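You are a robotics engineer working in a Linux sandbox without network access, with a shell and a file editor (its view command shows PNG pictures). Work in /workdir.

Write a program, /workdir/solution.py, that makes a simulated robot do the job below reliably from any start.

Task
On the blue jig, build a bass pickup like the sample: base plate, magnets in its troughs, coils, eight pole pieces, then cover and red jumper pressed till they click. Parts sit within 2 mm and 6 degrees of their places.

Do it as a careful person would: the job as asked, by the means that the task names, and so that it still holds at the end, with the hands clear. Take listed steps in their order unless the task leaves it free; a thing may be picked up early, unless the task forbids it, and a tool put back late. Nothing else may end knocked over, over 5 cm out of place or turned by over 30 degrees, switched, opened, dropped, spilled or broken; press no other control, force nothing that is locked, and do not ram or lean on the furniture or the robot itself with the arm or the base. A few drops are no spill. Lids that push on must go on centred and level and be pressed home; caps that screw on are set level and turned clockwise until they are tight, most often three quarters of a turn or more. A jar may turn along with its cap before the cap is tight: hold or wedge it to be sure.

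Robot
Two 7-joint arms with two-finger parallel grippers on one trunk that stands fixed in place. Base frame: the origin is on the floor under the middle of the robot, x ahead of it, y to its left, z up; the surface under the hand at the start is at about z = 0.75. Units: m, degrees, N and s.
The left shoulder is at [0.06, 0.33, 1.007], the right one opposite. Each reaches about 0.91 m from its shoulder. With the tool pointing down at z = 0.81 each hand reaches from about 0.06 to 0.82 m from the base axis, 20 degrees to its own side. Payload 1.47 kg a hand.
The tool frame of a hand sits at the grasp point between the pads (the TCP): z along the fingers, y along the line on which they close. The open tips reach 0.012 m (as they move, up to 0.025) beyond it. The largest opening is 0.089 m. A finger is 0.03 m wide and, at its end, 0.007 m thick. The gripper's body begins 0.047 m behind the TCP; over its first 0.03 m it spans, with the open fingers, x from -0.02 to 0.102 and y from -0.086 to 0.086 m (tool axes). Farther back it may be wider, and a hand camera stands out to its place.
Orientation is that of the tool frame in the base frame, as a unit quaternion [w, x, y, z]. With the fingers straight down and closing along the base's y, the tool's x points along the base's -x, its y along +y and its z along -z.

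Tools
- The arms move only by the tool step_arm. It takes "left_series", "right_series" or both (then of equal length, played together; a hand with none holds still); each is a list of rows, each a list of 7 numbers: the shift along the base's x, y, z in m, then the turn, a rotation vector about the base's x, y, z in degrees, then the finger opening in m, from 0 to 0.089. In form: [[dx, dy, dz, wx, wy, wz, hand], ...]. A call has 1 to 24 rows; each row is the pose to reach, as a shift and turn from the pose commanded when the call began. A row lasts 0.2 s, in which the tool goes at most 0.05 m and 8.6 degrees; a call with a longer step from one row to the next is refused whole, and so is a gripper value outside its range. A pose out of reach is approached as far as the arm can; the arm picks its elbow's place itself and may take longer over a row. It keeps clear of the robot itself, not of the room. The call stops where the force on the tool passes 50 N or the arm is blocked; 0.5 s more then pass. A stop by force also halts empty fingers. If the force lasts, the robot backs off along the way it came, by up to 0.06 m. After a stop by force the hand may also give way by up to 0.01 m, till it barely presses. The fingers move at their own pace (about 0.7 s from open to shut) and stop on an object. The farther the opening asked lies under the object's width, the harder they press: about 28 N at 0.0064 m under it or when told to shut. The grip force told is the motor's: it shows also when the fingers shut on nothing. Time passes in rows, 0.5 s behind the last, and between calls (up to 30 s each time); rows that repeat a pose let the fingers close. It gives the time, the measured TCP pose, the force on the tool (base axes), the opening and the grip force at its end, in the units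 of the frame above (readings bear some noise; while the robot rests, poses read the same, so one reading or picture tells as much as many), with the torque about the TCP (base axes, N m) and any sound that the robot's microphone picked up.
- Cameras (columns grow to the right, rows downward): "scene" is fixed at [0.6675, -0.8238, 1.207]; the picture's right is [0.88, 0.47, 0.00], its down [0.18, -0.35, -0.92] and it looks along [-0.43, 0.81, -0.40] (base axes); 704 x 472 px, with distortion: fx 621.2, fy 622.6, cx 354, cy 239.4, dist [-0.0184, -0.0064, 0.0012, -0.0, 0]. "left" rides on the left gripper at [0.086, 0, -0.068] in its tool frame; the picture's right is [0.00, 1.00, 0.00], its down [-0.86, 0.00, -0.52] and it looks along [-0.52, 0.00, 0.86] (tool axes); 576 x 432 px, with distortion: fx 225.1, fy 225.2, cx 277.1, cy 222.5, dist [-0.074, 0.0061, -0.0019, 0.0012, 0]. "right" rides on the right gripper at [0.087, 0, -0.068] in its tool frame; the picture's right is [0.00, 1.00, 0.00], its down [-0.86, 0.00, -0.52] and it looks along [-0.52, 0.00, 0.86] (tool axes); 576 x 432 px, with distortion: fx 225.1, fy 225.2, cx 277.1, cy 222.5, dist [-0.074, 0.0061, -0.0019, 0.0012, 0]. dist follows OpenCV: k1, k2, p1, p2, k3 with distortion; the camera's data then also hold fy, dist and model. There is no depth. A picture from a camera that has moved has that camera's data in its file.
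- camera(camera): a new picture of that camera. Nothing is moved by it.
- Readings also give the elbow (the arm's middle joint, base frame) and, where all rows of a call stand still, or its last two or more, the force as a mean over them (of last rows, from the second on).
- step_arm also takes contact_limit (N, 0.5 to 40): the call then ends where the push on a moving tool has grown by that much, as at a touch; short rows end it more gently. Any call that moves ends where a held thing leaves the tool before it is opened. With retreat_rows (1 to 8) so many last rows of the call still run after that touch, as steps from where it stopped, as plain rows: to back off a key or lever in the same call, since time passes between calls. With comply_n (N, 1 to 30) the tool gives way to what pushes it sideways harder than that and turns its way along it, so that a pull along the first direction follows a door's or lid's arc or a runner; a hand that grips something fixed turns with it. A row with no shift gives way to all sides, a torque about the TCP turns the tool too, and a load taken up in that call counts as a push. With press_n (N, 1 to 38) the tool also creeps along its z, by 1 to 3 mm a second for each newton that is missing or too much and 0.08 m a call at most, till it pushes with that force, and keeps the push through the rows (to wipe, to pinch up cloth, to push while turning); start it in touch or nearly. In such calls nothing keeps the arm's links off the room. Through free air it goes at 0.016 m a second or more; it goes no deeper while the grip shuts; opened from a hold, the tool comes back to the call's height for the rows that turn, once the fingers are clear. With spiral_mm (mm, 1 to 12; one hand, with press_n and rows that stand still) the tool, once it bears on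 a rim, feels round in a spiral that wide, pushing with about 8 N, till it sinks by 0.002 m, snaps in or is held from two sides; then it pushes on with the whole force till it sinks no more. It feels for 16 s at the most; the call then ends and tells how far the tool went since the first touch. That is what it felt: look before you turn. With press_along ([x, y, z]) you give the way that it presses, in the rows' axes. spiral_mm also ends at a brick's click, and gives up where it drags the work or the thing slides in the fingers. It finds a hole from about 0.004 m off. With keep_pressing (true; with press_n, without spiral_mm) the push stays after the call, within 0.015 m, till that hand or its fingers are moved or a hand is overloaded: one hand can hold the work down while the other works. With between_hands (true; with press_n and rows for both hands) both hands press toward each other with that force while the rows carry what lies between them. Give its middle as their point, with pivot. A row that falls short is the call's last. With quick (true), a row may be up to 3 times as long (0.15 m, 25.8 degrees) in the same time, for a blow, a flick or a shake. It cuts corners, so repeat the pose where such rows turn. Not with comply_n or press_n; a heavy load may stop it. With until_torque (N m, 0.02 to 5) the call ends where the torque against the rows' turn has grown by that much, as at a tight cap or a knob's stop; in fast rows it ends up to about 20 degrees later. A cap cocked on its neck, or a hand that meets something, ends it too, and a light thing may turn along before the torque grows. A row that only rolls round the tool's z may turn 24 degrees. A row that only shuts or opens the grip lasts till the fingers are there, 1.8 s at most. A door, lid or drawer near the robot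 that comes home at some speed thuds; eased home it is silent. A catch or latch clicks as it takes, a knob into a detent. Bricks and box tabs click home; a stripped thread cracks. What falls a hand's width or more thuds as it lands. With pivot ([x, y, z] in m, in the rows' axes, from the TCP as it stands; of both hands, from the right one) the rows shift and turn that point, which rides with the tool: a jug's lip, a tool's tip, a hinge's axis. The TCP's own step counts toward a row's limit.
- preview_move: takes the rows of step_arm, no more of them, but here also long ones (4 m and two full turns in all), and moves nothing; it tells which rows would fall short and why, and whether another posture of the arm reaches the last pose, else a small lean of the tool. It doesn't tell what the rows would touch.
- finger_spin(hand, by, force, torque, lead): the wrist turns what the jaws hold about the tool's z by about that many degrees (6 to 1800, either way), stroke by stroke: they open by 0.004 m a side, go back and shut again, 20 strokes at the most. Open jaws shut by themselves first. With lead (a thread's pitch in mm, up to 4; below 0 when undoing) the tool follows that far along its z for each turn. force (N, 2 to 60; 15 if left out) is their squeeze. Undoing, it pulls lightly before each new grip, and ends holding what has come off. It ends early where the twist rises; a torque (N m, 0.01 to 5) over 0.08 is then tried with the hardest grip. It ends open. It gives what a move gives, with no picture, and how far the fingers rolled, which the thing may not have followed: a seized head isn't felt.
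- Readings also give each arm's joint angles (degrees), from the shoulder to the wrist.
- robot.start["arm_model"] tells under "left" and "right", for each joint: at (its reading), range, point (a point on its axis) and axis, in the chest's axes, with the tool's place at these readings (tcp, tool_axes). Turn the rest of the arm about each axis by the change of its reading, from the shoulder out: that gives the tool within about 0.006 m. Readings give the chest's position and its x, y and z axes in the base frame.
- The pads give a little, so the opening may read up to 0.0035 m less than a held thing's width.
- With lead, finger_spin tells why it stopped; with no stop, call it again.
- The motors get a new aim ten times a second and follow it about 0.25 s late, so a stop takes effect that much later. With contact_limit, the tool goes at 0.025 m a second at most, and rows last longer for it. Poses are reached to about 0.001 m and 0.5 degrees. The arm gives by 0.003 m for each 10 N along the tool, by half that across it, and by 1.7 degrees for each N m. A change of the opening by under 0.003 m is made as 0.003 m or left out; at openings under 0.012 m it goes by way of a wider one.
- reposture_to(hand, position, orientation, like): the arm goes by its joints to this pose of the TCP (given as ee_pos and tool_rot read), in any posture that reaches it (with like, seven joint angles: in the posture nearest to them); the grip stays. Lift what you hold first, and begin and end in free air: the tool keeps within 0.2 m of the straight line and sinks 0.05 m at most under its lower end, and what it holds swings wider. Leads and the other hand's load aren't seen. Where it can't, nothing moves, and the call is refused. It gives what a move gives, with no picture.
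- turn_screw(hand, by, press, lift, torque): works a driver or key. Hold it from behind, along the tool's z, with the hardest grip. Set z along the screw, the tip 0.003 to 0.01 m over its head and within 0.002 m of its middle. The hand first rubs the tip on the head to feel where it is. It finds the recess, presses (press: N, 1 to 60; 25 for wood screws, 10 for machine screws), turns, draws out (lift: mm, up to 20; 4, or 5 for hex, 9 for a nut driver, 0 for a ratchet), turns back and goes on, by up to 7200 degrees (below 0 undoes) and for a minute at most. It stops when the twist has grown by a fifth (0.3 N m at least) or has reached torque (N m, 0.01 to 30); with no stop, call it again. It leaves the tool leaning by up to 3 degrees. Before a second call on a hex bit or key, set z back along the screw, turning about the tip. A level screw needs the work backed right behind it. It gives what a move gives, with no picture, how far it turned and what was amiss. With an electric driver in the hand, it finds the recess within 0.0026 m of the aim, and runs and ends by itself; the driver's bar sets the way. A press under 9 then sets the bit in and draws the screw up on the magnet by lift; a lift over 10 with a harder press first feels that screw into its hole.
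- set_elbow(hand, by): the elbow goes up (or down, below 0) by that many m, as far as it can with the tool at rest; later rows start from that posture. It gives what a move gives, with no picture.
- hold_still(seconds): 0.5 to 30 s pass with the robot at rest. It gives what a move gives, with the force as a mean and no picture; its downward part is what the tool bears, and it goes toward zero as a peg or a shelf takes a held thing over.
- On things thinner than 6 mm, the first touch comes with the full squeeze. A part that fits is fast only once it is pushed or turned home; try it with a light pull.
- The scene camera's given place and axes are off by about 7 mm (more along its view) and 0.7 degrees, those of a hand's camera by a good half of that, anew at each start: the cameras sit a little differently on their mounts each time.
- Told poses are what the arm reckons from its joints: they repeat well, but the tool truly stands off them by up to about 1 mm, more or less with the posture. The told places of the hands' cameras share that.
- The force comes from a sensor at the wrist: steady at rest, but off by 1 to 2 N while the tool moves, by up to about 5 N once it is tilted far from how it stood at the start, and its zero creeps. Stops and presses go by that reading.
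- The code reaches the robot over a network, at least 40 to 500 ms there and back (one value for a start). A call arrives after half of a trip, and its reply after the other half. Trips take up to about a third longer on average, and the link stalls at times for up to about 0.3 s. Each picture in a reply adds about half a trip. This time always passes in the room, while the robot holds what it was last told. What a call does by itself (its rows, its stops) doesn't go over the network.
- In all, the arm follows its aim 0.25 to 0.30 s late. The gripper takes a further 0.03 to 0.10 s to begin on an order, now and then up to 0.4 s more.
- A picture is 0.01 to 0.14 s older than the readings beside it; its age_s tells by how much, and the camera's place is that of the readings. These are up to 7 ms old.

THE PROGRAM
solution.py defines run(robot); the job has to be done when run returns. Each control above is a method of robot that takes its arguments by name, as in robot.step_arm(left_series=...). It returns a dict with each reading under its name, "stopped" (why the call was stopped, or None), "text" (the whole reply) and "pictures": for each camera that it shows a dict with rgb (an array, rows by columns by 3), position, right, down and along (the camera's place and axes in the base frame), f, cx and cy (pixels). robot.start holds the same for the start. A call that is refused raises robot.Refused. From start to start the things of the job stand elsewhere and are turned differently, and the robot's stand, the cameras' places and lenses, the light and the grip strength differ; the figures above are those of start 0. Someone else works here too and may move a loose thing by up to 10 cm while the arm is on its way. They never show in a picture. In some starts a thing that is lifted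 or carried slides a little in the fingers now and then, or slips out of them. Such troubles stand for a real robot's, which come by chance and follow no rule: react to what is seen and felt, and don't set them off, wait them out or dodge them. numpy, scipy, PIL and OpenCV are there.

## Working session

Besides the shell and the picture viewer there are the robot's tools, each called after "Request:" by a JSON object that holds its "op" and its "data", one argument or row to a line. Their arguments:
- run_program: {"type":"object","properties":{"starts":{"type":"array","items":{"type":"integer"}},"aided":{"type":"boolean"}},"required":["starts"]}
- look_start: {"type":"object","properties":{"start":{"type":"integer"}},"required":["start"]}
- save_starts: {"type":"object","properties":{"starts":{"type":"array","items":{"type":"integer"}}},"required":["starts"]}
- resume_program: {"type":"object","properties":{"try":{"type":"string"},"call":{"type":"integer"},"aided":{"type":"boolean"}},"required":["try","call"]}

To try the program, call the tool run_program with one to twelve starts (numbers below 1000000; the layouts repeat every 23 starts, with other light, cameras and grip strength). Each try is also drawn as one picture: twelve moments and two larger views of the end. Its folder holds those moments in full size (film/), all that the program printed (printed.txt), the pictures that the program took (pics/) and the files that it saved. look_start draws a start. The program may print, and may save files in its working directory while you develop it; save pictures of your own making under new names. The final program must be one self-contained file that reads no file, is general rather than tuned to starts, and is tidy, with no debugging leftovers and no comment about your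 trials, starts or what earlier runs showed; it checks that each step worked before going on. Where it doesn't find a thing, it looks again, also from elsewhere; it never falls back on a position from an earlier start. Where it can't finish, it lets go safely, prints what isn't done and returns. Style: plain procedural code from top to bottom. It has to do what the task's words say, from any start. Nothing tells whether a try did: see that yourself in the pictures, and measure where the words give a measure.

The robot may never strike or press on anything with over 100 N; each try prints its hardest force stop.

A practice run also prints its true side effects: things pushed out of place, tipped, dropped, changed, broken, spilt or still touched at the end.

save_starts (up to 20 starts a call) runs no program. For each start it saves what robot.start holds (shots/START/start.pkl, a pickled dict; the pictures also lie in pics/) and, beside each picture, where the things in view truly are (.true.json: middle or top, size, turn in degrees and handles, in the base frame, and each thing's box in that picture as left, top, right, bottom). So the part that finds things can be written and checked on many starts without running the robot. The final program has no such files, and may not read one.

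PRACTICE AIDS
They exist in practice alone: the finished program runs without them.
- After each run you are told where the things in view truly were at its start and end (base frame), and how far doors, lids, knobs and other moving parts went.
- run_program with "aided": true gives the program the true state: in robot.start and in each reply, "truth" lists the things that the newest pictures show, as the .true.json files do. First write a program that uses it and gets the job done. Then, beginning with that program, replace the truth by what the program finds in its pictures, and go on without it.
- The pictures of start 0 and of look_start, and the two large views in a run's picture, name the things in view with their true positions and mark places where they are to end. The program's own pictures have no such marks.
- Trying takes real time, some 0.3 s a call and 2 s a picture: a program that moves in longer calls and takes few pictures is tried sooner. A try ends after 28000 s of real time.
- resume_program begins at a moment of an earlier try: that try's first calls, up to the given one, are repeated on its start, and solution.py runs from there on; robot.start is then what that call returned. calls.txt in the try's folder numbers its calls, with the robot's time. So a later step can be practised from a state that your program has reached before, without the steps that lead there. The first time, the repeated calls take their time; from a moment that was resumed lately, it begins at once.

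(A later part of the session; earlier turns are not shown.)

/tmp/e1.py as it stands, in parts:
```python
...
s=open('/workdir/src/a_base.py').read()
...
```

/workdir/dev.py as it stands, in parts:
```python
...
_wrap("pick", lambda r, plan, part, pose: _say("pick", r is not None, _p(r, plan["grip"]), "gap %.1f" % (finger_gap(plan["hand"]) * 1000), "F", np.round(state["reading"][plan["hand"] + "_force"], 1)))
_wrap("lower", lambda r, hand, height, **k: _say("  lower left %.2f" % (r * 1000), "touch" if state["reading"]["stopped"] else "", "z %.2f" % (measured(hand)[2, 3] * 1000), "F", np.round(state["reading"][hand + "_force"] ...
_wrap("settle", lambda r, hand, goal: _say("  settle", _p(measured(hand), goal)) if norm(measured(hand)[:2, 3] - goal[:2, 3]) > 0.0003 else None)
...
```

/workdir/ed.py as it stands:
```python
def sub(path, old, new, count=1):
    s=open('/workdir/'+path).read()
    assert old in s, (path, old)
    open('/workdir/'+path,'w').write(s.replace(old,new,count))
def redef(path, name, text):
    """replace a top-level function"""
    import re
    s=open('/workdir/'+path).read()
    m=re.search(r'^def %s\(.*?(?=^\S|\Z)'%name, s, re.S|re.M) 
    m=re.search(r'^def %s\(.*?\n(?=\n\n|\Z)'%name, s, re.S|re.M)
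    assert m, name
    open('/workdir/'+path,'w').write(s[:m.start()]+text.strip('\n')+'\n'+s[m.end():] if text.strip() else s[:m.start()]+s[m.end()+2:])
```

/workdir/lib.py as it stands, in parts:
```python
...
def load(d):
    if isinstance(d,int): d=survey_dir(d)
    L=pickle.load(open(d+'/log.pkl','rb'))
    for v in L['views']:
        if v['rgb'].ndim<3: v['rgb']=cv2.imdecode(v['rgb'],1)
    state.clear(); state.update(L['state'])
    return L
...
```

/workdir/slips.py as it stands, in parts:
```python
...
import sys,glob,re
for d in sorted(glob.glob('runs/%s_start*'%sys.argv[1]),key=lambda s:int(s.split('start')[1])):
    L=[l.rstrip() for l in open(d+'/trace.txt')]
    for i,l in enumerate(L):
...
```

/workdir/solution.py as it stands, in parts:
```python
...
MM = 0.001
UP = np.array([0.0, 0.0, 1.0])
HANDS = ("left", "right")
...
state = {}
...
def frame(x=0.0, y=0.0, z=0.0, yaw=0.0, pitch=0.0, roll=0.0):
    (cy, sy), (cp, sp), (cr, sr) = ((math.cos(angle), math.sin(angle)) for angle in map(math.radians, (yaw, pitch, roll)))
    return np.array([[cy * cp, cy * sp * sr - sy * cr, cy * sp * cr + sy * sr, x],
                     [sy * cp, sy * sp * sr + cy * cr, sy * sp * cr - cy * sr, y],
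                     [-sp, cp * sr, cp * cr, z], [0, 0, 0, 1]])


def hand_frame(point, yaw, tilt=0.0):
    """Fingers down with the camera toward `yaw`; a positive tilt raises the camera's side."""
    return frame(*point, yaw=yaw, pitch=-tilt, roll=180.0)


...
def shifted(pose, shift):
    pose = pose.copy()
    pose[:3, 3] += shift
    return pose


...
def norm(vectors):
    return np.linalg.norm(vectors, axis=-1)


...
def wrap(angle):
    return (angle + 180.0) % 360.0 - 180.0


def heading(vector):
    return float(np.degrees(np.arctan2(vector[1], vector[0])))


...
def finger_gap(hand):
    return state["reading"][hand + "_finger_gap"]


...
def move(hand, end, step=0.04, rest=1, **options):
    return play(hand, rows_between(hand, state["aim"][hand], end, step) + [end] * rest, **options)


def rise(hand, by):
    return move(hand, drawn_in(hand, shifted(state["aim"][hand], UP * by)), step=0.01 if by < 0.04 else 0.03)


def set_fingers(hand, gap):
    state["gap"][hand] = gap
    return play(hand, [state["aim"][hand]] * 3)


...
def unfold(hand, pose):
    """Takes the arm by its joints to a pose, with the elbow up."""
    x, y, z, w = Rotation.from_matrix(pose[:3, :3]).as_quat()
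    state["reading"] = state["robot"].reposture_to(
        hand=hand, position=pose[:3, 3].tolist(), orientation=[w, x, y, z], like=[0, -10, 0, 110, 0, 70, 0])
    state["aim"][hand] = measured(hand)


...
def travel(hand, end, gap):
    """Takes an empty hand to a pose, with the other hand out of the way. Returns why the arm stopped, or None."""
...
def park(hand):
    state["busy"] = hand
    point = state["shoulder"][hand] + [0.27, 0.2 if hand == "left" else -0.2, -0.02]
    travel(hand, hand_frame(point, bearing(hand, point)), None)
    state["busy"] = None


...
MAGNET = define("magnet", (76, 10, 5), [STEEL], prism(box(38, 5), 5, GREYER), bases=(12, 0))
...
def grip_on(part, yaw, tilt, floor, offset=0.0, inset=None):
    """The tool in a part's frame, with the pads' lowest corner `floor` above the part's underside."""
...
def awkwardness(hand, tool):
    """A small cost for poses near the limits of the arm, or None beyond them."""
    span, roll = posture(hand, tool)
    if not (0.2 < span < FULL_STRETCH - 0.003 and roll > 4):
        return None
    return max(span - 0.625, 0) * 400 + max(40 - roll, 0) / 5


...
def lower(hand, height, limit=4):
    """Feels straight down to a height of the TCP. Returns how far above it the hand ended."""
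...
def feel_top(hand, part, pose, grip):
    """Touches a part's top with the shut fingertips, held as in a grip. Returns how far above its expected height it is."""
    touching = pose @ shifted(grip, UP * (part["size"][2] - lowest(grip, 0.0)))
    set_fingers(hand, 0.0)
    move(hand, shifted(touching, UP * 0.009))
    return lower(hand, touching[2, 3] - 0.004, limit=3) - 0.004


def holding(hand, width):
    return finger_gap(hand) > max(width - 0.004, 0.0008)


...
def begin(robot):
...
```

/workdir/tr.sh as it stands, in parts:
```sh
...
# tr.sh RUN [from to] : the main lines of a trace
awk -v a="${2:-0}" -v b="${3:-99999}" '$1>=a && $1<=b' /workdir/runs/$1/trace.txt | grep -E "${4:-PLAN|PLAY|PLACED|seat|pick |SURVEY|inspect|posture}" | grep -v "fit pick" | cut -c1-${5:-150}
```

View /workdir/v/a.png

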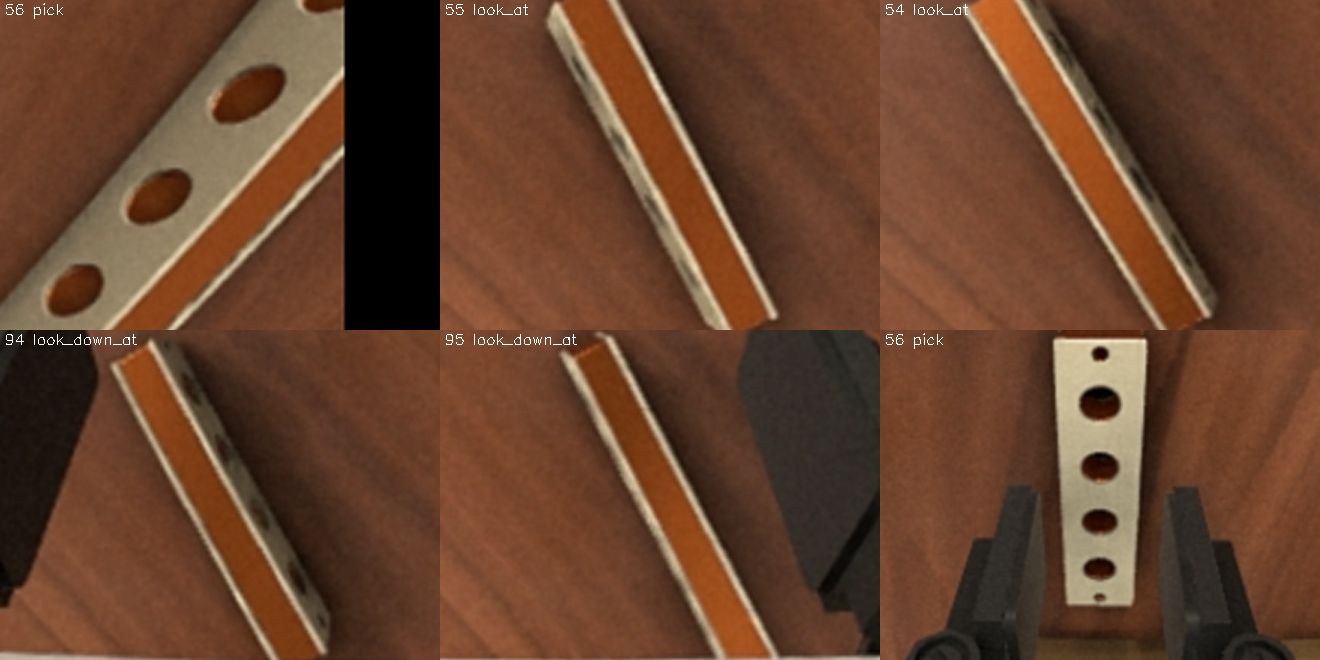

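```bash
cd /workdir && cat > fails.py <<'E'
"""fails.py RUN: every failed pick with its plan and the last lines before"""
import sys,glob,re
for d in sorted(glob.glob('runs/%s_start*'%sys.argv[1]),key=lambda s:int(s.split('start')[1])):
    L=[l.rstrip() for l in open(d+'/trace.txt')]
    for i,l in enumerate(L):
        if 'pick False' in l:
            k=max(j for j in range(i) if ' PLAN ' in L[j]); ins=[x for x in L[:i] if ' inspect ' in x][-1]
            mid=[re.sub(r'\s+',' ',' '.join(x.split()[2:]))[:48] for x in L[k+1:i] if 'UNTW' not in x and 'FEEL' not in x]
            print(d.split('start')[1].rjust(3),l.split()[0],ins.split()[3],'z',re.findall(r'([\d.]+)\|',ins)[0],' '.join(L[k].split()[4:11]),'||',' ; '.join(m.replace('lower left','low').replace('fit pick ','fit') .split(' F ')[0] for m in mid[-2:]),'||',l.split('None')[1])
E
python3 fails.py 020
```

```text
  1 611 coil z 750.3 fetch tilt 34 skew 0 clash 0.0 || fit174 [0.0 -0.0 -0.0|0.0 -0.0 0.0] 0.00 ||  gap 29.7 F [1.1 1.6 0.1]
  8 277 magnet z 761.9 direct tilt 4 skew 0 clash 9.0 || low 0.20 z 790.20 ; PLAY right stopped in row 3 (right hand): the he ||  gap 0.0 F [ 0.3 -0.3  1.2]
 12 213 magnet z 761.9 direct tilt 4 skew 0 clash 0.0 || low 2.88 touch z 791.60 ; low 0.40 z 789.10 ||  gap 0.0 F [-1.3  0.1  3.5]
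 12 243 magnet z 762.2 direct tilt -4 skew 0 clash 0.0 || low -0.40 z 788.40 ; PLAY left stopped in row 3 (left hand): the held ||  gap 0.0 F [-0.6  0.3  1.2]
 12 373 magnet z 766.6 direct tilt 4 skew 0 clash 56.0 || low 1.40 z 796.20 ; PLAY left stopped in row 2 (left hand): the held ||  gap 0.0 F [-0.1  0.3  1.6]
 12 395 magnet z 766.5 fetch tilt 34 skew 0 clash 66.0 || fit180 [-0.7 -0.8 0.0|0.0 0.0 -0.1] 0.74 ; low 2.53 z 799.50 ||  gap 19.2 F [ 0.9 -0.1  3.4]
 12 422 magnet z 766.5 fetch tilt 34 skew 0 clash 66.0 || fit180 [-1.5 -2.4 0.0|0.0 0.0 0.1] 0.93 ; low 2.78 touch z 799.70 ||  gap 18.4 F [-1.2 -0.7  1.1]
 12 521 magnet z 765.9 fetch tilt 34 skew 0 clash 30.0 || fit180 [-0.3 -1.2 0.0|0.0 0.0 -0.4] 0.51 ; low 2.93 touch z 799.30 ||  gap 18.4 F [-0.4  0.6  1.1]
 12 865 pole z 766.2 direct tilt 0 skew 30 clash 0.0 || fit16 [-0.0 0.0 0.0|0.0 0.0 -0.0] 0.00 ||  gap 18.9 F [ 0.   0.  -0.5]
 13 329 magnet z 761.8 direct tilt -4 skew 0 clash 0.0 || low -0.20 z 789.30 ; PLAY left stopped in row 3 (left hand): the held ||  gap 0.0 F [0.  0.3 0.1]
 13 357 magnet z 762.3 direct tilt -4 skew 0 clash 0.0 || low 0.10 z 789.40 ; PLAY left stopped in row 3 (left hand): the held ||  gap 0.0 F [-0.1 -0.2  1. ]
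 13 384 magnet z 762.6 direct tilt 4 skew 0 clash 0.0 || low -0.40 z 788.80 ; PLAY left stopped in row 3 (left hand): the held ||  gap 0.0 F [ 0.1 -0.2 -0.3]
 13 411 magnet z 762.2 direct tilt 4 skew 0 clash 0.0 || low 3.08 touch z 792.20 ; low -0.10 z 789.20 ||  gap 0.0 F [-0.8 -0.2  4.1]
 13 440 magnet z 762.3 direct tilt -4 skew 0 clash 0.0 || low -0.00 z 789.30 ; PLAY left stopped in row 3 (left hand): the held ||  gap 0.0 F [-0.4 -0.1  1.2]
 13 471 magnet z 762.6 direct tilt -4 skew 0 clash 0.0 || low 2.67 touch z 792.10 ; low -0.30 z 788.90 ||  gap 0.0 F [-0.1 -0.4  3.9]
 13 627 magnet z 762.1 direct tilt 4 skew 0 clash 0.0 || low 0.20 z 789.50 ; PLAY left stopped in row 3 (left hand): the held ||  gap 0.0 F [-0.1  0.   0. ]
 16 375 coil z 750.2 direct tilt 0 skew 0 clash 31.0 || low 2.62 touch z 786.80 ; low 6.18 touch z 782.70 ||  gap 30.0 F [-0.6  0.4  0.8]
 16 398 coil z 750.0 direct tilt 0 skew 0 clash 25.0 || low 2.77 touch z 786.80 ; low 6.08 touch z 782.60 ||  gap 30.0 F [-0.5  0.6  0.9]
 16 414 coil z 750.0 fetch tilt 0 skew 0 clash 12.0 || fit174 [-0.5 0.3 0.1|0.0 0.0 -0.0] 0.98 ; low 5.90 touch z 782.60 ||  gap 29.6 F [-0.7  0.3  0.8]
 18 360 base z 749.6 direct tilt 4 skew 0 clash 0.0 || low 4.28 touch z 772.60 ; PLAY right stopped in row 3 (right hand): the he ||  gap 0.0 F [ 0.  -0.2  0.6]
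 19 139 base z 750.2 direct tilt 0 skew 0 clash 0.0 || fit174 [0.0 -0.0 0.0|0.0 -0.0 0.0] 0.00 ||  gap 58.9 F [-0.2 -0.3  0.2]
 20 226 base z 749.8 direct tilt 0 skew 0 clash 0.0 || fit174 [1.4 -1.4 -0.0|0.0 -0.0 -0.1] 0.97 ; low 8.44 touch z 775.80 ||  gap 58.8 F [ 0.3 -0.1  0.2]
 20 459 coil z 750.5 fetch tilt 0 skew 0 clash 0.0 || fit174 [0.0 0.0 0.0|0.0 0.0 0.0] 0.00 ||  gap 30.4 F [0.3 0.  0.4]
```

```bash
cd /workdir && cat > exp_grip.py <<'E'


def run(robot):
    import random
    begin(robot)
    for hand in HANDS:
        park(hand)
    hand = "left"
    def truth(name):
        return [t for t in robot.camera(camera=hand).get("truth") or [] if t["name"] == name]
    mags = [t for t in robot.start["truth"] if t["name"] == "magnet bar"]
    m = min(mags, key=lambda t: norm(np.array(t["centre"][:2]) - state["shoulder"][hand][:2]))
    home = frame(*m["centre"][:2], m["centre"][2] - 0.0025, m["yaw"])
    pose = home
    trials = [(tilt, floor, close) for tilt in (0, 2, 4, 8) for floor in (1.6, 0.8, 0.0) for close in (0.0, 0.008)] * 2
    random.Random(int(home[0, 3] * 1e4)).shuffle(trials)
    for tilt, floor, close in trials:
        grips = [(awkwardness(hand, pose @ g), k, g) for k, g in enumerate(grip_on(MAGNET, yaw, tilt, floor * MM) for yaw in (0, 180))]
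        grips = [g for g in grips if g[0] is not None]
        if not grips:
            print("unreachable"); continue
        grip = min(grips)[2]
        travel(hand, shifted(pose @ grip, UP * 0.014), 0.019)
        found = truth("magnet bar")
        m = min(found, key=lambda t: norm(np.array(t["centre"][:2]) - pose[:2, 3]))
        if m.get("tilt", 0) % 180 > 3 or m["centre"][2] < 0.763:
            print("lost", m); break
        yaw = heading(pose[:3, 0]); yaw += wrap(2 * (m["yaw"] - yaw)) / 2
        pose = frame(*m["centre"][:2], 0.762, yaw)
        goal = pose @ grip
        excess = feel_top(hand, MAGNET, pose, grip)
        goal[2, 3] += excess
        rise(hand, 0.004); set_fingers(hand, 0.019)
        left = lower(hand, goal[2, 3])
        set_fingers(hand, close)
        g1, f1 = finger_gap(hand), state["reading"][hand + "_grip_force"]
        stop = rise(hand, 0.008) or move(hand, shifted(home @ grip, UP * 0.008), step=0.005, rest=8)
        ok = holding(hand, 0.01) and state["reading"][hand + "_grip_force"] > 5 and not stop
        print("T", tilt, floor, close, "ok" if ok else "FAIL", "left %.1f gap %.1f force %.0f -> %.1f" % (left * 1000, g1 * 1000, f1, finger_gap(hand) * 1000), m.get("tilt"), flush=True)
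        if ok:
            lower(hand, goal[2, 3] - 0.002, limit=3); pose = home
        set_fingers(hand, 0.016); rise(hand, 0.012)
E
cat src/*.py exp_grip.py > solution.py; python3 -c "
import pickle
s=pickle.load(open('shots/0/start.pkl','rb')); print(list(s)); print(s.get('truth'))" | cut -c1-600; grep -l "truth" runs/0*/solution.py | head -2; cat runs/019_start0/solution.py | tail -50
```

```text
['stopped', 'text', 'time', 'left_ee_pos', 'left_tool_rot', 'left_force', 'left_wrist_torque', 'left_finger_gap', 'left_grip_force', 'left_joint angles', 'left_elbow', 'right_ee_pos', 'right_tool_rot', 'right_force', 'right_wrist_torque', 'right_finger_gap', 'right_grip_force', 'right_joint angles', 'right_elbow', 'chest position', 'chest axes', 'pictures', 'arm_model']
None
runs/004_start0/solution.py
runs/005_start0/solution.py
    for hand in sorted(HANDS, key=lambda hand: hand != state["busy"]):
        if state["gap"][hand] == 0 and holding(hand, 0):
            lower(hand, TABLE + 0.012, limit=3)
            let_go(hand, finger_gap(hand))
        park(hand)


def run(robot):
    begin(robot)
    try:
        if prepare():
            build()
    except robot.Refused as refusal:
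        print("The robot refused a move:", refusal)
    clear_away()
    print("Not done: " + ", ".join(state["left"]) + "." if state["left"] else "The pickup is built.")

def things(robot, hands=()):
    out = []
    for c in ("scene", *hands):
        for t in robot.camera(camera=c).get("truth", []):
            if t["name"] == "pole piece" and not any(norm(np.subtract(t["centre"], o["centre"])) < 0.003 for o in out): out.append(t)
    return out
def run(robot):
    begin(robot)
    for hand in HANDS: unfold(hand, hand_frame(state["shoulder"][hand] + [0.42, -0.06 if hand == "left" else 0.06, 0.04], 0, 28))
    poles = things(robot, HANDS)
    for hand in HANDS: park(hand)
    rng = np.random.default_rng(int(poles[0]["centre"][0] * 1000)); out = []
    trials = [(0.056, 0.036), (0.040, 0.010), (0.024, 0.010), (0.010, 0.010)] * 2
    for t, (h, stepl) in zip(poles, trials):
        if t["tilt"] > 20: continue
        p = np.array([*t["centre"][:2], TABLE]); hand = nearer_hand(p)
        g = frame(*p) @ grip_on(POLE, bearing(hand, p) + rng.uniform(-90, 90), 0, 0.008)
        if not reachable(hand, g, 0.03): continue
        travel(hand, shifted(g, UP * 0.03), 0.02); lower(hand, g[2, 3]); set_fingers(hand, 0)
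        if not holding(hand, 0.0095): let_go(hand, 0.012); continue
        rise(hand, h)
        a = rng.uniform(0, 6.28); d = np.array([np.cos(a), np.sin(a), 0]) * stepl
        n = 1 if stepl > 0.02 else 2
        rows = [[*(d * k).tolist(), 0, 0, 0, 0.0 if k <= n - (stepl > 0.02) else 0.016] for k in range(1, n + 3)]
        state["reading"] = robot.step_arm(**{hand + "_series": rows}); state["aim"][hand] = measured(hand); state["gap"][hand] = 0.016
        drop = p + d * n
        rise(hand, 0.05); robot.hold_still(seconds=3); travel(hand, pointing_at(hand, drop, 0.2), OPEN)
        now = things(robot, (hand,))
        new = [q for q in now if all(norm(np.subtract(q["centre"], o["centre"])) > 0.003 for o in poles)]
        poles = poles + new
        new = sorted(new, key=lambda q: norm(q["centre"][:2] - drop[:2]))
        out.append("h%d v%d: " % (h * 1000, stepl * 5000) + ("LOST" if not new else "%dmm t%d" % (norm(new[0]["centre"][:2] - drop[:2]) * 1000, new[0]["tilt"])))
    print("; ".join(out))
```

```bash
cd /workdir && python3 - <<'E'
from ed import *
sub('exp_grip.py','''    for hand in HANDS:
        park(hand)
    hand = "left"
''','''    hand = "left"
    for h in HANDS: unfold(h, hand_frame(state["shoulder"][h] + [0.42, -0.06 if h == "left" else 0.06, 0.04], 0, 28))
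    seen = [t for c in ("scene", "left", "right") for t in robot.camera(camera=c).get("truth") or []]
    for h in HANDS: park(h)
''')
sub('exp_grip.py','for t in robot.start["truth"] if','for t in seen if')
E
cat src/*.py exp_grip.py > solution.py; python3 -m py_compile solution.py
```

```text
(no output)
```

Request:
{"op": "run_program", "data": {
  "starts": [0,7,20,9],
  "aided": true
}}

```text
start 0: the program ran to its end; ended at 1325 s after 711 calls; force stops 0; side effects: none; picture: runs/021_start0/film.png
truly, at the start (base frame, m): base plate middle [0.387, 0.413, 0.756], turned 81.0 degrees; magnet bar middle [0.432, 0.135, 0.764], turned -92.0 degrees; wound coil middle [0.527, 0.298, 0.756], turned -78.0 degrees; magnet bar middle [0.384, 0.134, 0.764], turned -87.0 degrees; wound coil middle [0.425, 0.241, 0.756], turned -176.0 degrees; pole piece middle [0.305, -0.096, 0.759], turned 104.0 degrees; pole piece middle [0.361, -0.374, 0.759], turned -117.0 degrees; pole piece middle [0.391, 0.06, 0.759], turned -154.0 degrees; pole piece middle [0.652, -0.154, 0.759], turned -129.0 degrees; pole piece middle [0.39, -0.129, 0.759], turned 106.0 degrees; pole piece middle [0.539, -0.091, 0.759], turned 91.0 degrees; pole piece middle [0.356, 0.063, 0.759], turned -21.0 degrees; pole piece middle [0.543, -0.037, 0.759], turned 125.0 degrees; pickup cover middle [0.46, -0.204, 0.759], turned -112.0 degrees; red jumper middle [0.312, 0.076, 0.756], turned 75.0 degrees; cross screwdriver middle [0.595, 0.22, 0.765], turned -97.0 degrees
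truly, at the end (base frame, m): base plate middle [0.387, 0.413, 0.756], turned 81.0 degrees; magnet bar middle [0.434, 0.134, 0.764], turned -92.0 degrees; wound coil middle [0.527, 0.298, 0.756], turned -78.0 degrees; magnet bar middle [0.385, 0.134, 0.764], turned -87.0 degrees; wound coil middle [0.425, 0.241, 0.756], turned -176.0 degrees; pole piece middle [0.305, -0.096, 0.759], turned 104.0 degrees; pole piece middle [0.361, -0.374, 0.759], turned -117.0 degrees; pole piece middle [0.391, 0.06, 0.759], turned -154.0 degrees; pole piece middle [0.652, -0.154, 0.759], turned -129.0 degrees; pole piece middle [0.39, -0.129, 0.759], turned 106.0 degrees; pole piece middle [0.539, -0.091, 0.759], turned 91.0 degrees; pole piece middle [0.356, 0.063, 0.759], turned -21.0 degrees; pole piece middle [0.543, -0.037, 0.759], turned 125.0 degrees; pickup cover middle [0.46, -0.204, 0.759], turned -112.0 degrees; red jumper middle [0.312, 0.076, 0.756], turned 75.0 degrees; parts rest middle [0.445, 0.134, 0.756], turned -89.0 degrees
k left -0.0 gap 10.0 force 19 -> 10.0 0
T 4 0.0 0.008 ok left 0.5 gap 10.0 force 18 -> 10.0 0
T 4 0.8 0.0 FAIL left 0.2 gap 0.0 force 23 -> 0.0 0
T 4 1.6 0.008 FAIL left 0.6 gap 4.3 force 8 -> 7.2 0
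T 4 0.0 0.008 ok left -0.0 gap 10.0 force 18 -> 10.0 0
T 2 0.0 0.008 ok left -0.1 gap 10.0 force 19 -> 10.0 0
T 4 1.6 0.0 FAIL left 0.3 gap 10.0 force 28 -> 0.0 0
T 8 1.6 0.0 ok left 0.5 gap 10.0 force 28 -> 10.0 0
T 8 0.8 0.008 ok left -0.0 gap 10.0 force 19 -> 10.0 0
T 0 0.8 0.008 ok left 0.2 gap 10.0 force 19 -> 10.0 0
T 0 1.6 0.0 ok left -0.3 gap 10.0 force 28 -> 10.0 0
T 2 0.8 0.008 FAIL left 0.8 gap 10.0 force 19 -> 9.2 0
T 0 0.0 0.0 ok left 1.1 gap 10.0 force 28 -> 10.0 0
T 2 0.8 0.008 ok left 0.3 gap 10.0 force 19 -> 10.0 0
T 0 0.8 0.0 ok left -0.5 gap 10.0 force 28 -> 10.0 0
T 4 0.8 0.008 ok left 0.4 gap 10.0 force 19 -> 10.0 0
T 2 0.0 0.0 ok left 0.1 gap 10.0 force 28 -> 10.0 0
T 2 1.6 0.008 ok left -0.3 gap 10.0 force 18 -> 10.0 0
T 4 1.6 0.0 FAIL left -0.1 gap 0.0 force 23 -> 0.0 0
T 8 0.0 0.008 ok left -0.0 gap 10.0 force 19 -> 10.0 0
T 8 1.6 0.008 ok left -0.8 gap 10.0 force 18 -> 10.0 0
T 4 1.6 0.008 FAIL left -0.0 gap 10.0 force 18 -> 7.2 0
T 2 1.6 0.008 FAIL left 0.5 gap 7.9 force 0 -> 7.9 0
T 2 0.8 0.0 ok left 0.3 gap 10.0 force 28 -> 10.0 0
T 2 0.0 0.008 ok left 0.3 gap 10.0 force 18 -> 10.0 0
T 4 0.0 0.0 ok left 0.1 gap 10.0 force 28 -> 10.0 0
T 2 1.6 0.0 FAIL left 0.5 gap 0.0 force 22 -> 0.0 0
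T 8 0.0 0.008 ok left 0.1 gap 10.0 force 19 -> 10.0 0
T 8 1.6 0.0 ok left -0.9 gap 10.0 force 28 -> 10.0 0
T 0 1.6 0.008 ok left -0.7 gap 10.0 force 18 -> 10.0 0
T 0 1.6 0.0 ok left -0.1 gap 10.0 force 28 -> 10.0 0
T 0 1.6 0.008 ok left -0.0 gap 10.0 force 18 -> 10.0 0
T 2 0.8 0.0 ok left -0.1 gap 10.0 force 28 -> 10.0 0
T 2 1.6 0.0 ok left 0.2 gap 10.0 force 28 -> 10.0 0
T 8 0.8 0.0 ok left 0.3 gap 10.0 force 28 -> 10.0 0
T 4 0.0 0.0 ok left -0.2 gap 10.0 force 28 -> 10.0 0
T 0 0.8 0.008 ok left 0.3 gap 10.0 force 18 -> 10.0 0
T 8 0.0 0.0 ok left -0.0 gap 10.0 force 28 -> 10.0 0
T 0 0.0 0.0 ok left 0.3 gap 10.0 force 28 -> 10.0 0
T 0 0.0 0.008 ok left -0.0 gap 10.0 force 18 -> 10.0 0
T 8 0.8 0.0 ok left -0.3 gap 10.0 force 28 -> 10.0 0
T 8 1.6 0.008 ok left 0.1 gap 10.0 force 18 -> 10.0 0
T 0 0.0 0.008 ok left -0.4 gap 10.0 force 18 -> 10.0 0
T 2 0.0 0.0 ok left 0.5 gap 10.0 force 28 -> 10.0 0
T 4 0.8 0.008 FAIL left 0.1 gap 6.0 force 7 -> 7.9 0
T 4 0.8 0.0 ok left -0.4 gap 10.0 force 28 -> 10.0 0
T 8 0.0 0.0 ok left -0.5 gap 10.0 force 28 -> 10.0 0

start 7: the program ran to its end; ended at 1208 s after 738 calls; force stops 0; side effects: none; picture: runs/021_start7/film.png
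truly, at the start (base frame, m): base plate middle [0.876, 0.23, 0.756], turned -72.0 degrees; magnet bar middle [0.691, 0.102, 0.764], turned -143.0 degrees; wound coil middle [0.822, 0.11, 0.756], turned -36.0 degrees; magnet bar middle [0.66, 0.139, 0.764], turned -138.0 degrees; wound coil middle [0.728, 0.228, 0.756], turned -45.0 degrees; pole piece middle [0.71, -0.181, 0.759], turned -48.0 degrees; pole piece middle [0.318, -0.216, 0.759], turned -141.0 degrees; pole piece middle [0.581, 0.057, 0.759], turned 34.0 degrees; pole piece middle [0.343, -0.161, 0.759], turned 46.0 degrees; pole piece middle [0.501, 0.072, 0.759], turned -109.0 degrees; pole piece middle [0.504, 0.027, 0.759], turned -83.0 degrees; pole piece middle [0.547, -0.021, 0.759], turned 137.0 degrees; pole piece middle [0.325, -0.182, 0.759], turned 7.0 degrees; pickup cover middle [0.501, -0.191, 0.759], turned -48.0 degrees; red jumper middle [0.673, 0.227, 0.756], turned -125.0 degrees; pole rack middle [0.41, -0.099, 0.754], turned -135.0 degrees
truly, at the end (base frame, m): base plate middle [0.876, 0.23, 0.756], turned -72.0 degrees; magnet bar middle [0.693, 0.1, 0.764], turned -144.0 degrees; wound coil middle [0.822, 0.11, 0.756], turned -36.0 degrees; magnet bar middle [0.66, 0.138, 0.764], turned -138.0 degrees; wound coil middle [0.728, 0.228, 0.756], turned -45.0 degrees; pole piece middle [0.71, -0.181, 0.759], turned -48.0 degrees; pole piece middle [0.318, -0.216, 0.759], turned -141.0 degrees; pole piece middle [0.581, 0.057, 0.759], turned 34.0 degrees; pole piece middle [0.343, -0.161, 0.759], turned 46.0 degrees; pole piece middle [0.501, 0.072, 0.759], turned -109.0 degrees; pole piece middle [0.504, 0.027, 0.759], turned -83.0 degrees; pole piece middle [0.547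, -0.021, 0.759], turned 137.0 degrees; pole piece middle [0.325, -0.182, 0.759], turned 7.0 degrees; pickup cover middle [0.501, -0.191, 0.759], turned -48.0 degrees; red jumper middle [0.673, 0.227, 0.756], turned -125.0 degrees; parts rest middle [0.699, 0.093, 0.756], turned -140.0 degrees
.1 gap 10.0 force 18 -> 10.0 0
T 4 1.6 0.0 FAIL left -0.1 gap 0.0 force 23 -> 0.0 0
T 8 1.6 0.008 ok left -0.7 gap 10.0 force 18 -> 10.0 0
T 0 0.8 0.0 ok left -0.8 gap 10.0 force 28 -> 10.0 0
T 0 1.6 0.0 ok left 0.1 gap 10.0 force 28 -> 10.0 0
T 8 0.0 0.0 ok left -0.0 gap 10.0 force 28 -> 10.0 0
T 4 1.6 0.0 FAIL left -0.4 gap 0.0 force 23 -> 0.0 0
T 2 0.0 0.0 ok left -0.4 gap 10.0 force 28 -> 10.0 0
T 0 0.0 0.0 ok left -0.7 gap 10.0 force 28 -> 10.0 0
T 4 0.8 0.008 ok left -0.8 gap 10.0 force 19 -> 10.0 0
T 8 1.6 0.0 ok left -0.4 gap 10.0 force 28 -> 10.0 0
T 0 1.6 0.008 ok left -1.0 gap 10.0 force 19 -> 10.0 0
T 2 0.8 0.008 ok left -0.2 gap 10.0 force 18 -> 10.0 0
T 4 0.8 0.0 ok left -0.2 gap 10.0 force 28 -> 10.0 0
T 4 0.0 0.0 ok left -0.4 gap 10.0 force 28 -> 10.0 0
T 2 0.0 0.008 ok left -0.4 gap 10.0 force 18 -> 10.0 0
T 0 0.0 0.0 ok left 0.2 gap 10.0 force 28 -> 10.0 0
T 2 1.6 0.008 ok left 0.1 gap 10.0 force 18 -> 10.0 0
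T 8 0.0 0.008 ok left 0.3 gap 10.0 force 18 -> 10.0 0
T 0 1.6 0.0 ok left -0.1 gap 10.0 force 28 -> 10.0 0
T 2 0.8 0.0 ok left 0.1 gap 10.0 force 28 -> 10.0 0
T 8 1.6 0.008 ok left -0.3 gap 10.0 force 18 -> 10.0 0
T 0 0.8 0.0 ok left -0.7 gap 10.0 force 28 -> 10.0 0
T 4 1.6 0.008 FAIL left -0.1 gap 8.0 force 0 -> 8.0 0
T 2 0.0 0.0 ok left -0.3 gap 10.0 force 28 -> 10.0 0
T 8 0.8 0.008 ok left 0.1 gap 10.0 force 18 -> 10.0 0
T 2 1.6 0.0 ok left -0.2 gap 10.0 force 28 -> 10.0 0
T 0 0.0 0.008 ok left 0.3 gap 10.0 force 18 -> 10.0 0
T 8 0.0 0.0 ok left -0.0 gap 10.0 force 28 -> 10.0 0
T 8 0.8 0.0 ok left -0.2 gap 10.0 force 28 -> 10.0 0
T 8 1.6 0.0 ok left -0.0 gap 10.0 force 28 -> 10.0 0
T 0 0.8 0.008 ok left 0.1 gap 10.0 force 18 -> 10.0 0
T 0 1.6 0.008 ok left 0.1 gap 10.0 force 18 -> 10.0 0
T 4 0.8 0.008 ok left 0.1 gap 10.0 force 19 -> 10.0 0
T 0 0.0 0.008 ok left 0.3 gap 10.0 force 19 -> 10.0 0
T 4 0.0 0.0 ok left -0.7 gap 10.0 force 28 -> 10.0 0
T 4 0.0 0.008 ok left -0.4 gap 10.0 force 18 -> 10.0 0
T 4 1.6 0.008 FAIL left -0.0 gap 10.0 force 19 -> 7.7 0
T 4 0.0 0.008 ok left -0.3 gap 10.0 force 18 -> 10.0 0
T 4 0.8 0.0 ok left -0.1 gap 10.0 force 28 -> 10.0 0
T 2 1.6 0.008 FAIL left 0.2 gap 4.1 force 6 -> 7.7 0
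T 2 1.6 0.0 ok left -0.9 gap 10.0 force 28 -> 10.0 0
T 8 0.8 0.008 ok left 0.3 gap 10.0 force 18 -> 10.0 0
T 2 0.0 0.008 ok left -0.2 gap 10.0 force 18 -> 10.0 0
T 8 0.8 0.0 ok left 0.4 gap 10.0 force 28 -> 10.0 0
T 2 0.8 0.008 ok left -0.1 gap 10.0 force 19 -> 10.0 0
T 0 0.8 0.008 ok left -0.4 gap 10.0 force 19 -> 10.0 0

start 20: the program ran to its end; ended at 1088 s after 722 calls; force stops 0; side effects: none; picture: runs/021_start20/film.png
truly, at the start (base frame, m): base plate middle [0.578, 0.312, 0.756], turned -37.0 degrees; magnet bar middle [0.579, 0.03, 0.764], turned -90.0 degrees; wound coil middle [0.7, 0.286, 0.756], turned -63.0 degrees; magnet bar middle [0.531, 0.027, 0.764], turned -85.0 degrees; wound coil middle [0.637, 0.137, 0.756], turned 153.0 degrees; pole piece middle [0.493, -0.355, 0.759], turned -44.0 degrees; pole piece middle [0.596, -0.224, 0.759], turned -62.0 degrees; pole piece middle [0.756, -0.252, 0.759], turned -109.0 degrees; pole piece middle [0.551, -0.232, 0.759], turned 116.0 degrees; pole piece middle [0.71, -0.326, 0.759], turned 12.0 degrees; pole piece middle [0.57, -0.164, 0.759], turned 66.0 degrees; pole piece middle [0.624, -0.318, 0.759], turned -121.0 degrees; pole piece middle [0.509, -0.223, 0.759], turned 53.0 degrees; pickup cover middle [0.544, -0.086, 0.759], turned 162.0 degrees; red jumper middle [0.721, 0.064, 0.756], turned 3.0 degrees; parts rest middle [0.589, 0.031, 0.756], turned -87.0 degrees
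truly, at the end (base frame, m): base plate middle [0.578, 0.312, 0.756], turned -37.0 degrees; magnet bar middle [0.581, 0.029, 0.764], turned -90.0 degrees; wound coil middle [0.7, 0.286, 0.756], turned -63.0 degrees; magnet bar middle [0.531, 0.027, 0.764], turned -85.0 degrees; wound coil middle [0.637, 0.137, 0.756], turned 153.0 degrees; pole piece middle [0.493, -0.355, 0.759], turned -44.0 degrees; pole piece middle [0.596, -0.224, 0.759], turned -62.0 degrees; pole piece middle [0.756, -0.252, 0.759], turned -109.0 degrees; pole piece middle [0.551, -0.232, 0.759], turned 116.0 degrees; pole piece middle [0.71, -0.326, 0.759], turned 12.0 degrees; pole piece middle [0.57, -0.164, 0.759], turned 66.0 degrees; pole piece middle [0.624, -0.318, 0.759], turned -121.0 degrees; pole piece middle [0.509, -0.223, 0.759], turned 53.0 degrees; pickup cover middle [0.544, -0.086, 0.759], turned 162.0 degrees; red jumper middle [0.721, 0.064, 0.756], turned 3.0 degrees; parts rest middle [0.591, 0.03, 0.756], turned -87.0 degrees
 gap 10.0 force 18 -> 10.0 0
T 2 0.8 0.0 ok left -0.8 gap 10.0 force 28 -> 10.0 0
T 2 0.0 0.008 ok left -0.9 gap 10.0 force 18 -> 10.0 0
T 8 0.0 0.0 ok left 0.1 gap 10.0 force 28 -> 10.0 0
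T 0 0.0 0.0 ok left 0.4 gap 10.0 force 28 -> 10.0 0
T 4 1.6 0.008 FAIL left -0.2 gap 4.8 force 8 -> 8.0 0
T 2 0.0 0.0 ok left -0.3 gap 10.0 force 28 -> 10.0 0
T 2 1.6 0.008 ok left 0.4 gap 10.0 force 18 -> 10.0 0
T 2 1.6 0.0 ok left -0.6 gap 10.0 force 28 -> 10.0 0
T 4 0.8 0.0 ok left -0.6 gap 10.0 force 28 -> 10.0 0
T 4 0.0 0.008 ok left -0.0 gap 10.0 force 18 -> 10.0 0
T 0 0.8 0.008 ok left -0.6 gap 10.0 force 18 -> 10.0 0
T 0 1.6 0.008 ok left -0.7 gap 10.0 force 19 -> 10.0 0
T 2 1.6 0.0 ok left -0.5 gap 10.0 force 28 -> 10.0 0
T 2 0.8 0.0 ok left -0.0 gap 10.0 force 28 -> 10.0 0
T 8 0.0 0.008 ok left -0.4 gap 10.0 force 18 -> 10.0 0
T 2 1.6 0.008 ok left -0.7 gap 10.0 force 18 -> 10.0 0
T 2 0.8 0.008 ok left -0.1 gap 10.0 force 18 -> 10.0 0
T 0 0.8 0.008 ok left -0.3 gap 10.0 force 19 -> 10.0 0
T 0 0.0 0.008 ok left -0.0 gap 10.0 force 19 -> 10.0 0
T 8 1.6 0.008 ok left -0.3 gap 10.0 force 19 -> 10.0 0
T 0 0.8 0.0 ok left -0.5 gap 10.0 force 28 -> 10.0 0
T 8 1.6 0.0 ok left -0.2 gap 10.0 force 28 -> 10.0 0
T 4 0.8 0.0 ok left -0.4 gap 10.0 force 28 -> 10.0 0
T 0 0.0 0.008 ok left -0.9 gap 10.0 force 19 -> 10.0 0
T 8 0.0 0.008 ok left -0.5 gap 10.0 force 18 -> 10.0 0
T 8 0.8 0.0 ok left 0.5 gap 10.0 force 28 -> 10.0 0
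T 0 0.0 0.0 ok left 0.1 gap 10.0 force 28 -> 10.0 0
T 8 1.6 0.008 ok left -0.1 gap 10.0 force 18 -> 10.0 0
T 4 0.8 0.008 ok left -0.8 gap 10.0 force 18 -> 10.0 0
T 2 0.0 0.0 ok left 0.4 gap 10.0 force 28 -> 10.0 0
T 0 1.6 0.0 ok left -0.0 gap 10.0 force 28 -> 10.0 0
T 4 1.6 0.0 FAIL left -0.1 gap 0.0 force 23 -> 0.0 0
T 8 0.8 0.008 ok left 0.2 gap 10.0 force 18 -> 10.0 0
T 8 0.8 0.008 ok left -0.1 gap 10.0 force 18 -> 10.0 0
T 4 0.0 0.0 ok left -0.3 gap 10.0 force 28 -> 10.0 0
T 8 0.8 0.0 ok left -0.5 gap 10.0 force 28 -> 10.0 0
T 0 0.8 0.0 ok left 0.4 gap 10.0 force 28 -> 10.0 0
T 2 0.8 0.008 ok left 0.1 gap 10.0 force 18 -> 10.0 0
T 4 0.0 0.0 ok left 0.3 gap 10.0 force 28 -> 10.0 0
T 8 1.6 0.0 ok left -0.5 gap 10.0 force 28 -> 10.0 0
T 8 0.0 0.0 ok left -0.0 gap 10.0 force 28 -> 10.0 0
T 4 0.0 0.008 ok left -0.1 gap 10.0 force 19 -> 10.0 0
T 4 1.6 0.008 FAIL left 0.3 gap 8.3 force 0 -> 8.3 0
T 2 0.0 0.008 ok left -0.2 gap 10.0 force 19 -> 10.0 0
T 0 1.6 0.0 ok left -0.0 gap 10.0 force 28 -> 10.0 0
T 0 1.6 0.008 ok left -0.0 gap 10.0 force 18 -> 10.0 0

start 9: the program ran to its end; ended at 1241 s after 719 calls; force stops 0; side effects: none; picture: runs/021_start9/film.png
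truly, at the start (base frame, m): base plate middle [0.652, 0.333, 0.756], turned 179.0 degrees; magnet bar middle [0.617, 0.208, 0.764], turned -90.0 degrees; wound coil middle [0.507, 0.436, 0.756], turned 50.0 degrees; magnet bar middle [0.569, 0.206, 0.764], turned -85.0 degrees; wound coil middle [0.62, 0.46, 0.756], turned -52.0 degrees; pole piece middle [0.563, 0.073, 0.759], turned -49.0 degrees; pole piece middle [0.507, -0.24, 0.759], turned -25.0 degrees; pole piece middle [0.59, -0.054, 0.759], turned 108.0 degrees; pole piece middle [0.571, 0.027, 0.759], turned 172.0 degrees; pole piece middle [0.541, 0.039, 0.759], turned 170.0 degrees; pole piece middle [0.558, -0.041, 0.759], turned 90.0 degrees; pole piece middle [0.491, -0.032, 0.759], turned -78.0 degrees; pole piece middle [0.572, -0.253, 0.759], turned -128.0 degrees; pickup cover middle [0.639, -0.126, 0.759], turned -94.0 degrees; red jumper middle [0.528, 0.289, 0.756], turned -120.0 degrees; pole rack middle [0.56, -0.13, 0.754], turned -90.0 degrees
truly, at the end (base frame, m): base plate middle [0.652, 0.333, 0.756], turned 179.0 degrees; magnet bar middle [0.619, 0.208, 0.764], turned -91.0 degrees; wound coil middle [0.507, 0.436, 0.756], turned 50.0 degrees; magnet bar middle [0.57, 0.206, 0.764], turned -85.0 degrees; wound coil middle [0.62, 0.46, 0.756], turned -52.0 degrees; pole piece middle [0.563, 0.073, 0.759], turned -49.0 degrees; pole piece middle [0.507, -0.24, 0.759], turned -25.0 degrees; pole piece middle [0.59, -0.054, 0.759], turned 108.0 degrees; pole piece middle [0.571, 0.027, 0.759], turned 172.0 degrees; pole piece middle [0.541, 0.039, 0.759], turned 170.0 degrees; pole piece middle [0.558, -0.041, 0.759], turned 90.0 degrees; pole piece middle [0.491, -0.032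, 0.759], turned -78.0 degrees; pole piece middle [0.572, -0.253, 0.759], turned -128.0 degrees; pickup cover middle [0.639, -0.126, 0.759], turned -94.0 degrees; red jumper middle [0.528, 0.289, 0.756], turned -120.0 degrees; parts rest middle [0.629, 0.209, 0.756], turned -87.0 degrees
p 10.1 force 18 -> 10.1 0
T 2 1.6 0.008 ok left -0.5 gap 10.1 force 18 -> 10.1 0
T 2 0.8 0.008 ok left -0.2 gap 10.1 force 19 -> 10.1 0
T 0 0.8 0.0 ok left -0.9 gap 10.1 force 28 -> 10.1 0
T 8 1.6 0.008 ok left -0.0 gap 10.1 force 18 -> 10.1 0
T 0 0.8 0.008 ok left -0.3 gap 10.1 force 18 -> 10.1 0
T 2 1.6 0.008 ok left -0.9 gap 10.1 force 18 -> 10.1 0
T 8 1.6 0.0 ok left -0.1 gap 10.1 force 29 -> 10.1 0
T 0 0.8 0.0 ok left 0.3 gap 10.1 force 28 -> 10.1 0
T 8 0.8 0.0 ok left -1.1 gap 10.1 force 28 -> 10.1 0
T 4 1.6 0.008 FAIL left 0.1 gap 3.6 force 6 -> 7.2 0
T 2 0.0 0.008 ok left -0.0 gap 10.1 force 18 -> 10.1 0
T 2 0.0 0.0 ok left -0.6 gap 10.1 force 27 -> 10.1 0
T 0 0.0 0.008 ok left 0.1 gap 10.1 force 19 -> 10.1 0
T 4 0.0 0.008 ok left -0.1 gap 10.1 force 19 -> 10.1 0
T 8 0.0 0.008 ok left -0.4 gap 10.1 force 18 -> 10.1 0
T 2 0.0 0.008 ok left -0.6 gap 10.1 force 18 -> 10.1 0
T 0 1.6 0.008 ok left -0.2 gap 10.1 force 18 -> 10.1 0
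T 8 0.0 0.008 ok left -0.5 gap 10.1 force 18 -> 10.1 0
T 4 1.6 0.0 ok left 0.5 gap 10.1 force 28 -> 10.1 0
T 8 0.8 0.008 ok left -0.1 gap 10.1 force 18 -> 10.1 0
T 4 0.0 0.0 ok left -0.5 gap 10.1 force 28 -> 10.1 0
T 8 1.6 0.0 ok left 0.3 gap 10.1 force 28 -> 10.1 0
T 4 1.6 0.008 FAIL left -0.2 gap 5.2 force 6 -> 7.2 0
T 0 0.0 0.0 ok left -0.2 gap 10.1 force 28 -> 10.1 0
T 8 0.8 0.0 ok left -0.0 gap 10.1 force 28 -> 10.1 0
T 0 1.6 0.0 ok left -0.2 gap 10.1 force 28 -> 10.1 0
T 2 0.8 0.008 ok left -0.3 gap 10.1 force 18 -> 10.1 0
T 4 0.8 0.008 ok left -0.3 gap 10.1 force 18 -> 10.1 0
T 2 0.0 0.0 ok left -0.7 gap 10.1 force 28 -> 10.1 0
T 8 0.0 0.0 ok left -0.0 gap 10.1 force 28 -> 10.1 0
T 2 0.8 0.0 ok left -0.4 gap 10.1 force 28 -> 10.1 0
T 0 0.8 0.008 ok left -0.5 gap 10.1 force 18 -> 10.1 0
T 8 1.6 0.008 ok left 0.3 gap 10.1 force 18 -> 10.1 0
T 4 0.8 0.008 ok left -0.2 gap 10.1 force 18 -> 10.1 0
T 4 0.0 0.008 ok left -0.4 gap 10.1 force 18 -> 10.1 0
T 4 0.8 0.0 FAIL left 0.3 gap 0.0 force 22 -> 0.0 0
T 0 1.6 0.008 ok left -0.1 gap 10.1 force 18 -> 10.1 0
T 2 0.8 0.0 ok left -0.4 gap 10.1 force 28 -> 10.1 0
T 4 1.6 0.0 FAIL left -0.3 gap 0.0 force 23 -> 0.0 0
T 0 1.6 0.0 ok left -0.4 gap 10.1 force 28 -> 10.1 0
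T 0 0.0 0.0 ok left -0.1 gap 10.1 force 28 -> 10.1 0
T 4 0.8 0.0 ok left -0.4 gap 10.1 force 28 -> 10.1 0
T 2 1.6 0.0 ok left -0.1 gap 10.1 force 28 -> 10.1 0
T 8 0.8 0.008 ok left -0.9 gap 10.1 force 18 -> 10.1 0
T 2 1.6 0.0 ok left -0.2 gap 10.1 force 28 -> 10.1 0
T 8 0.0 0.0 ok left 0.1 gap 10.1 force 28 -> 10.1 0
```

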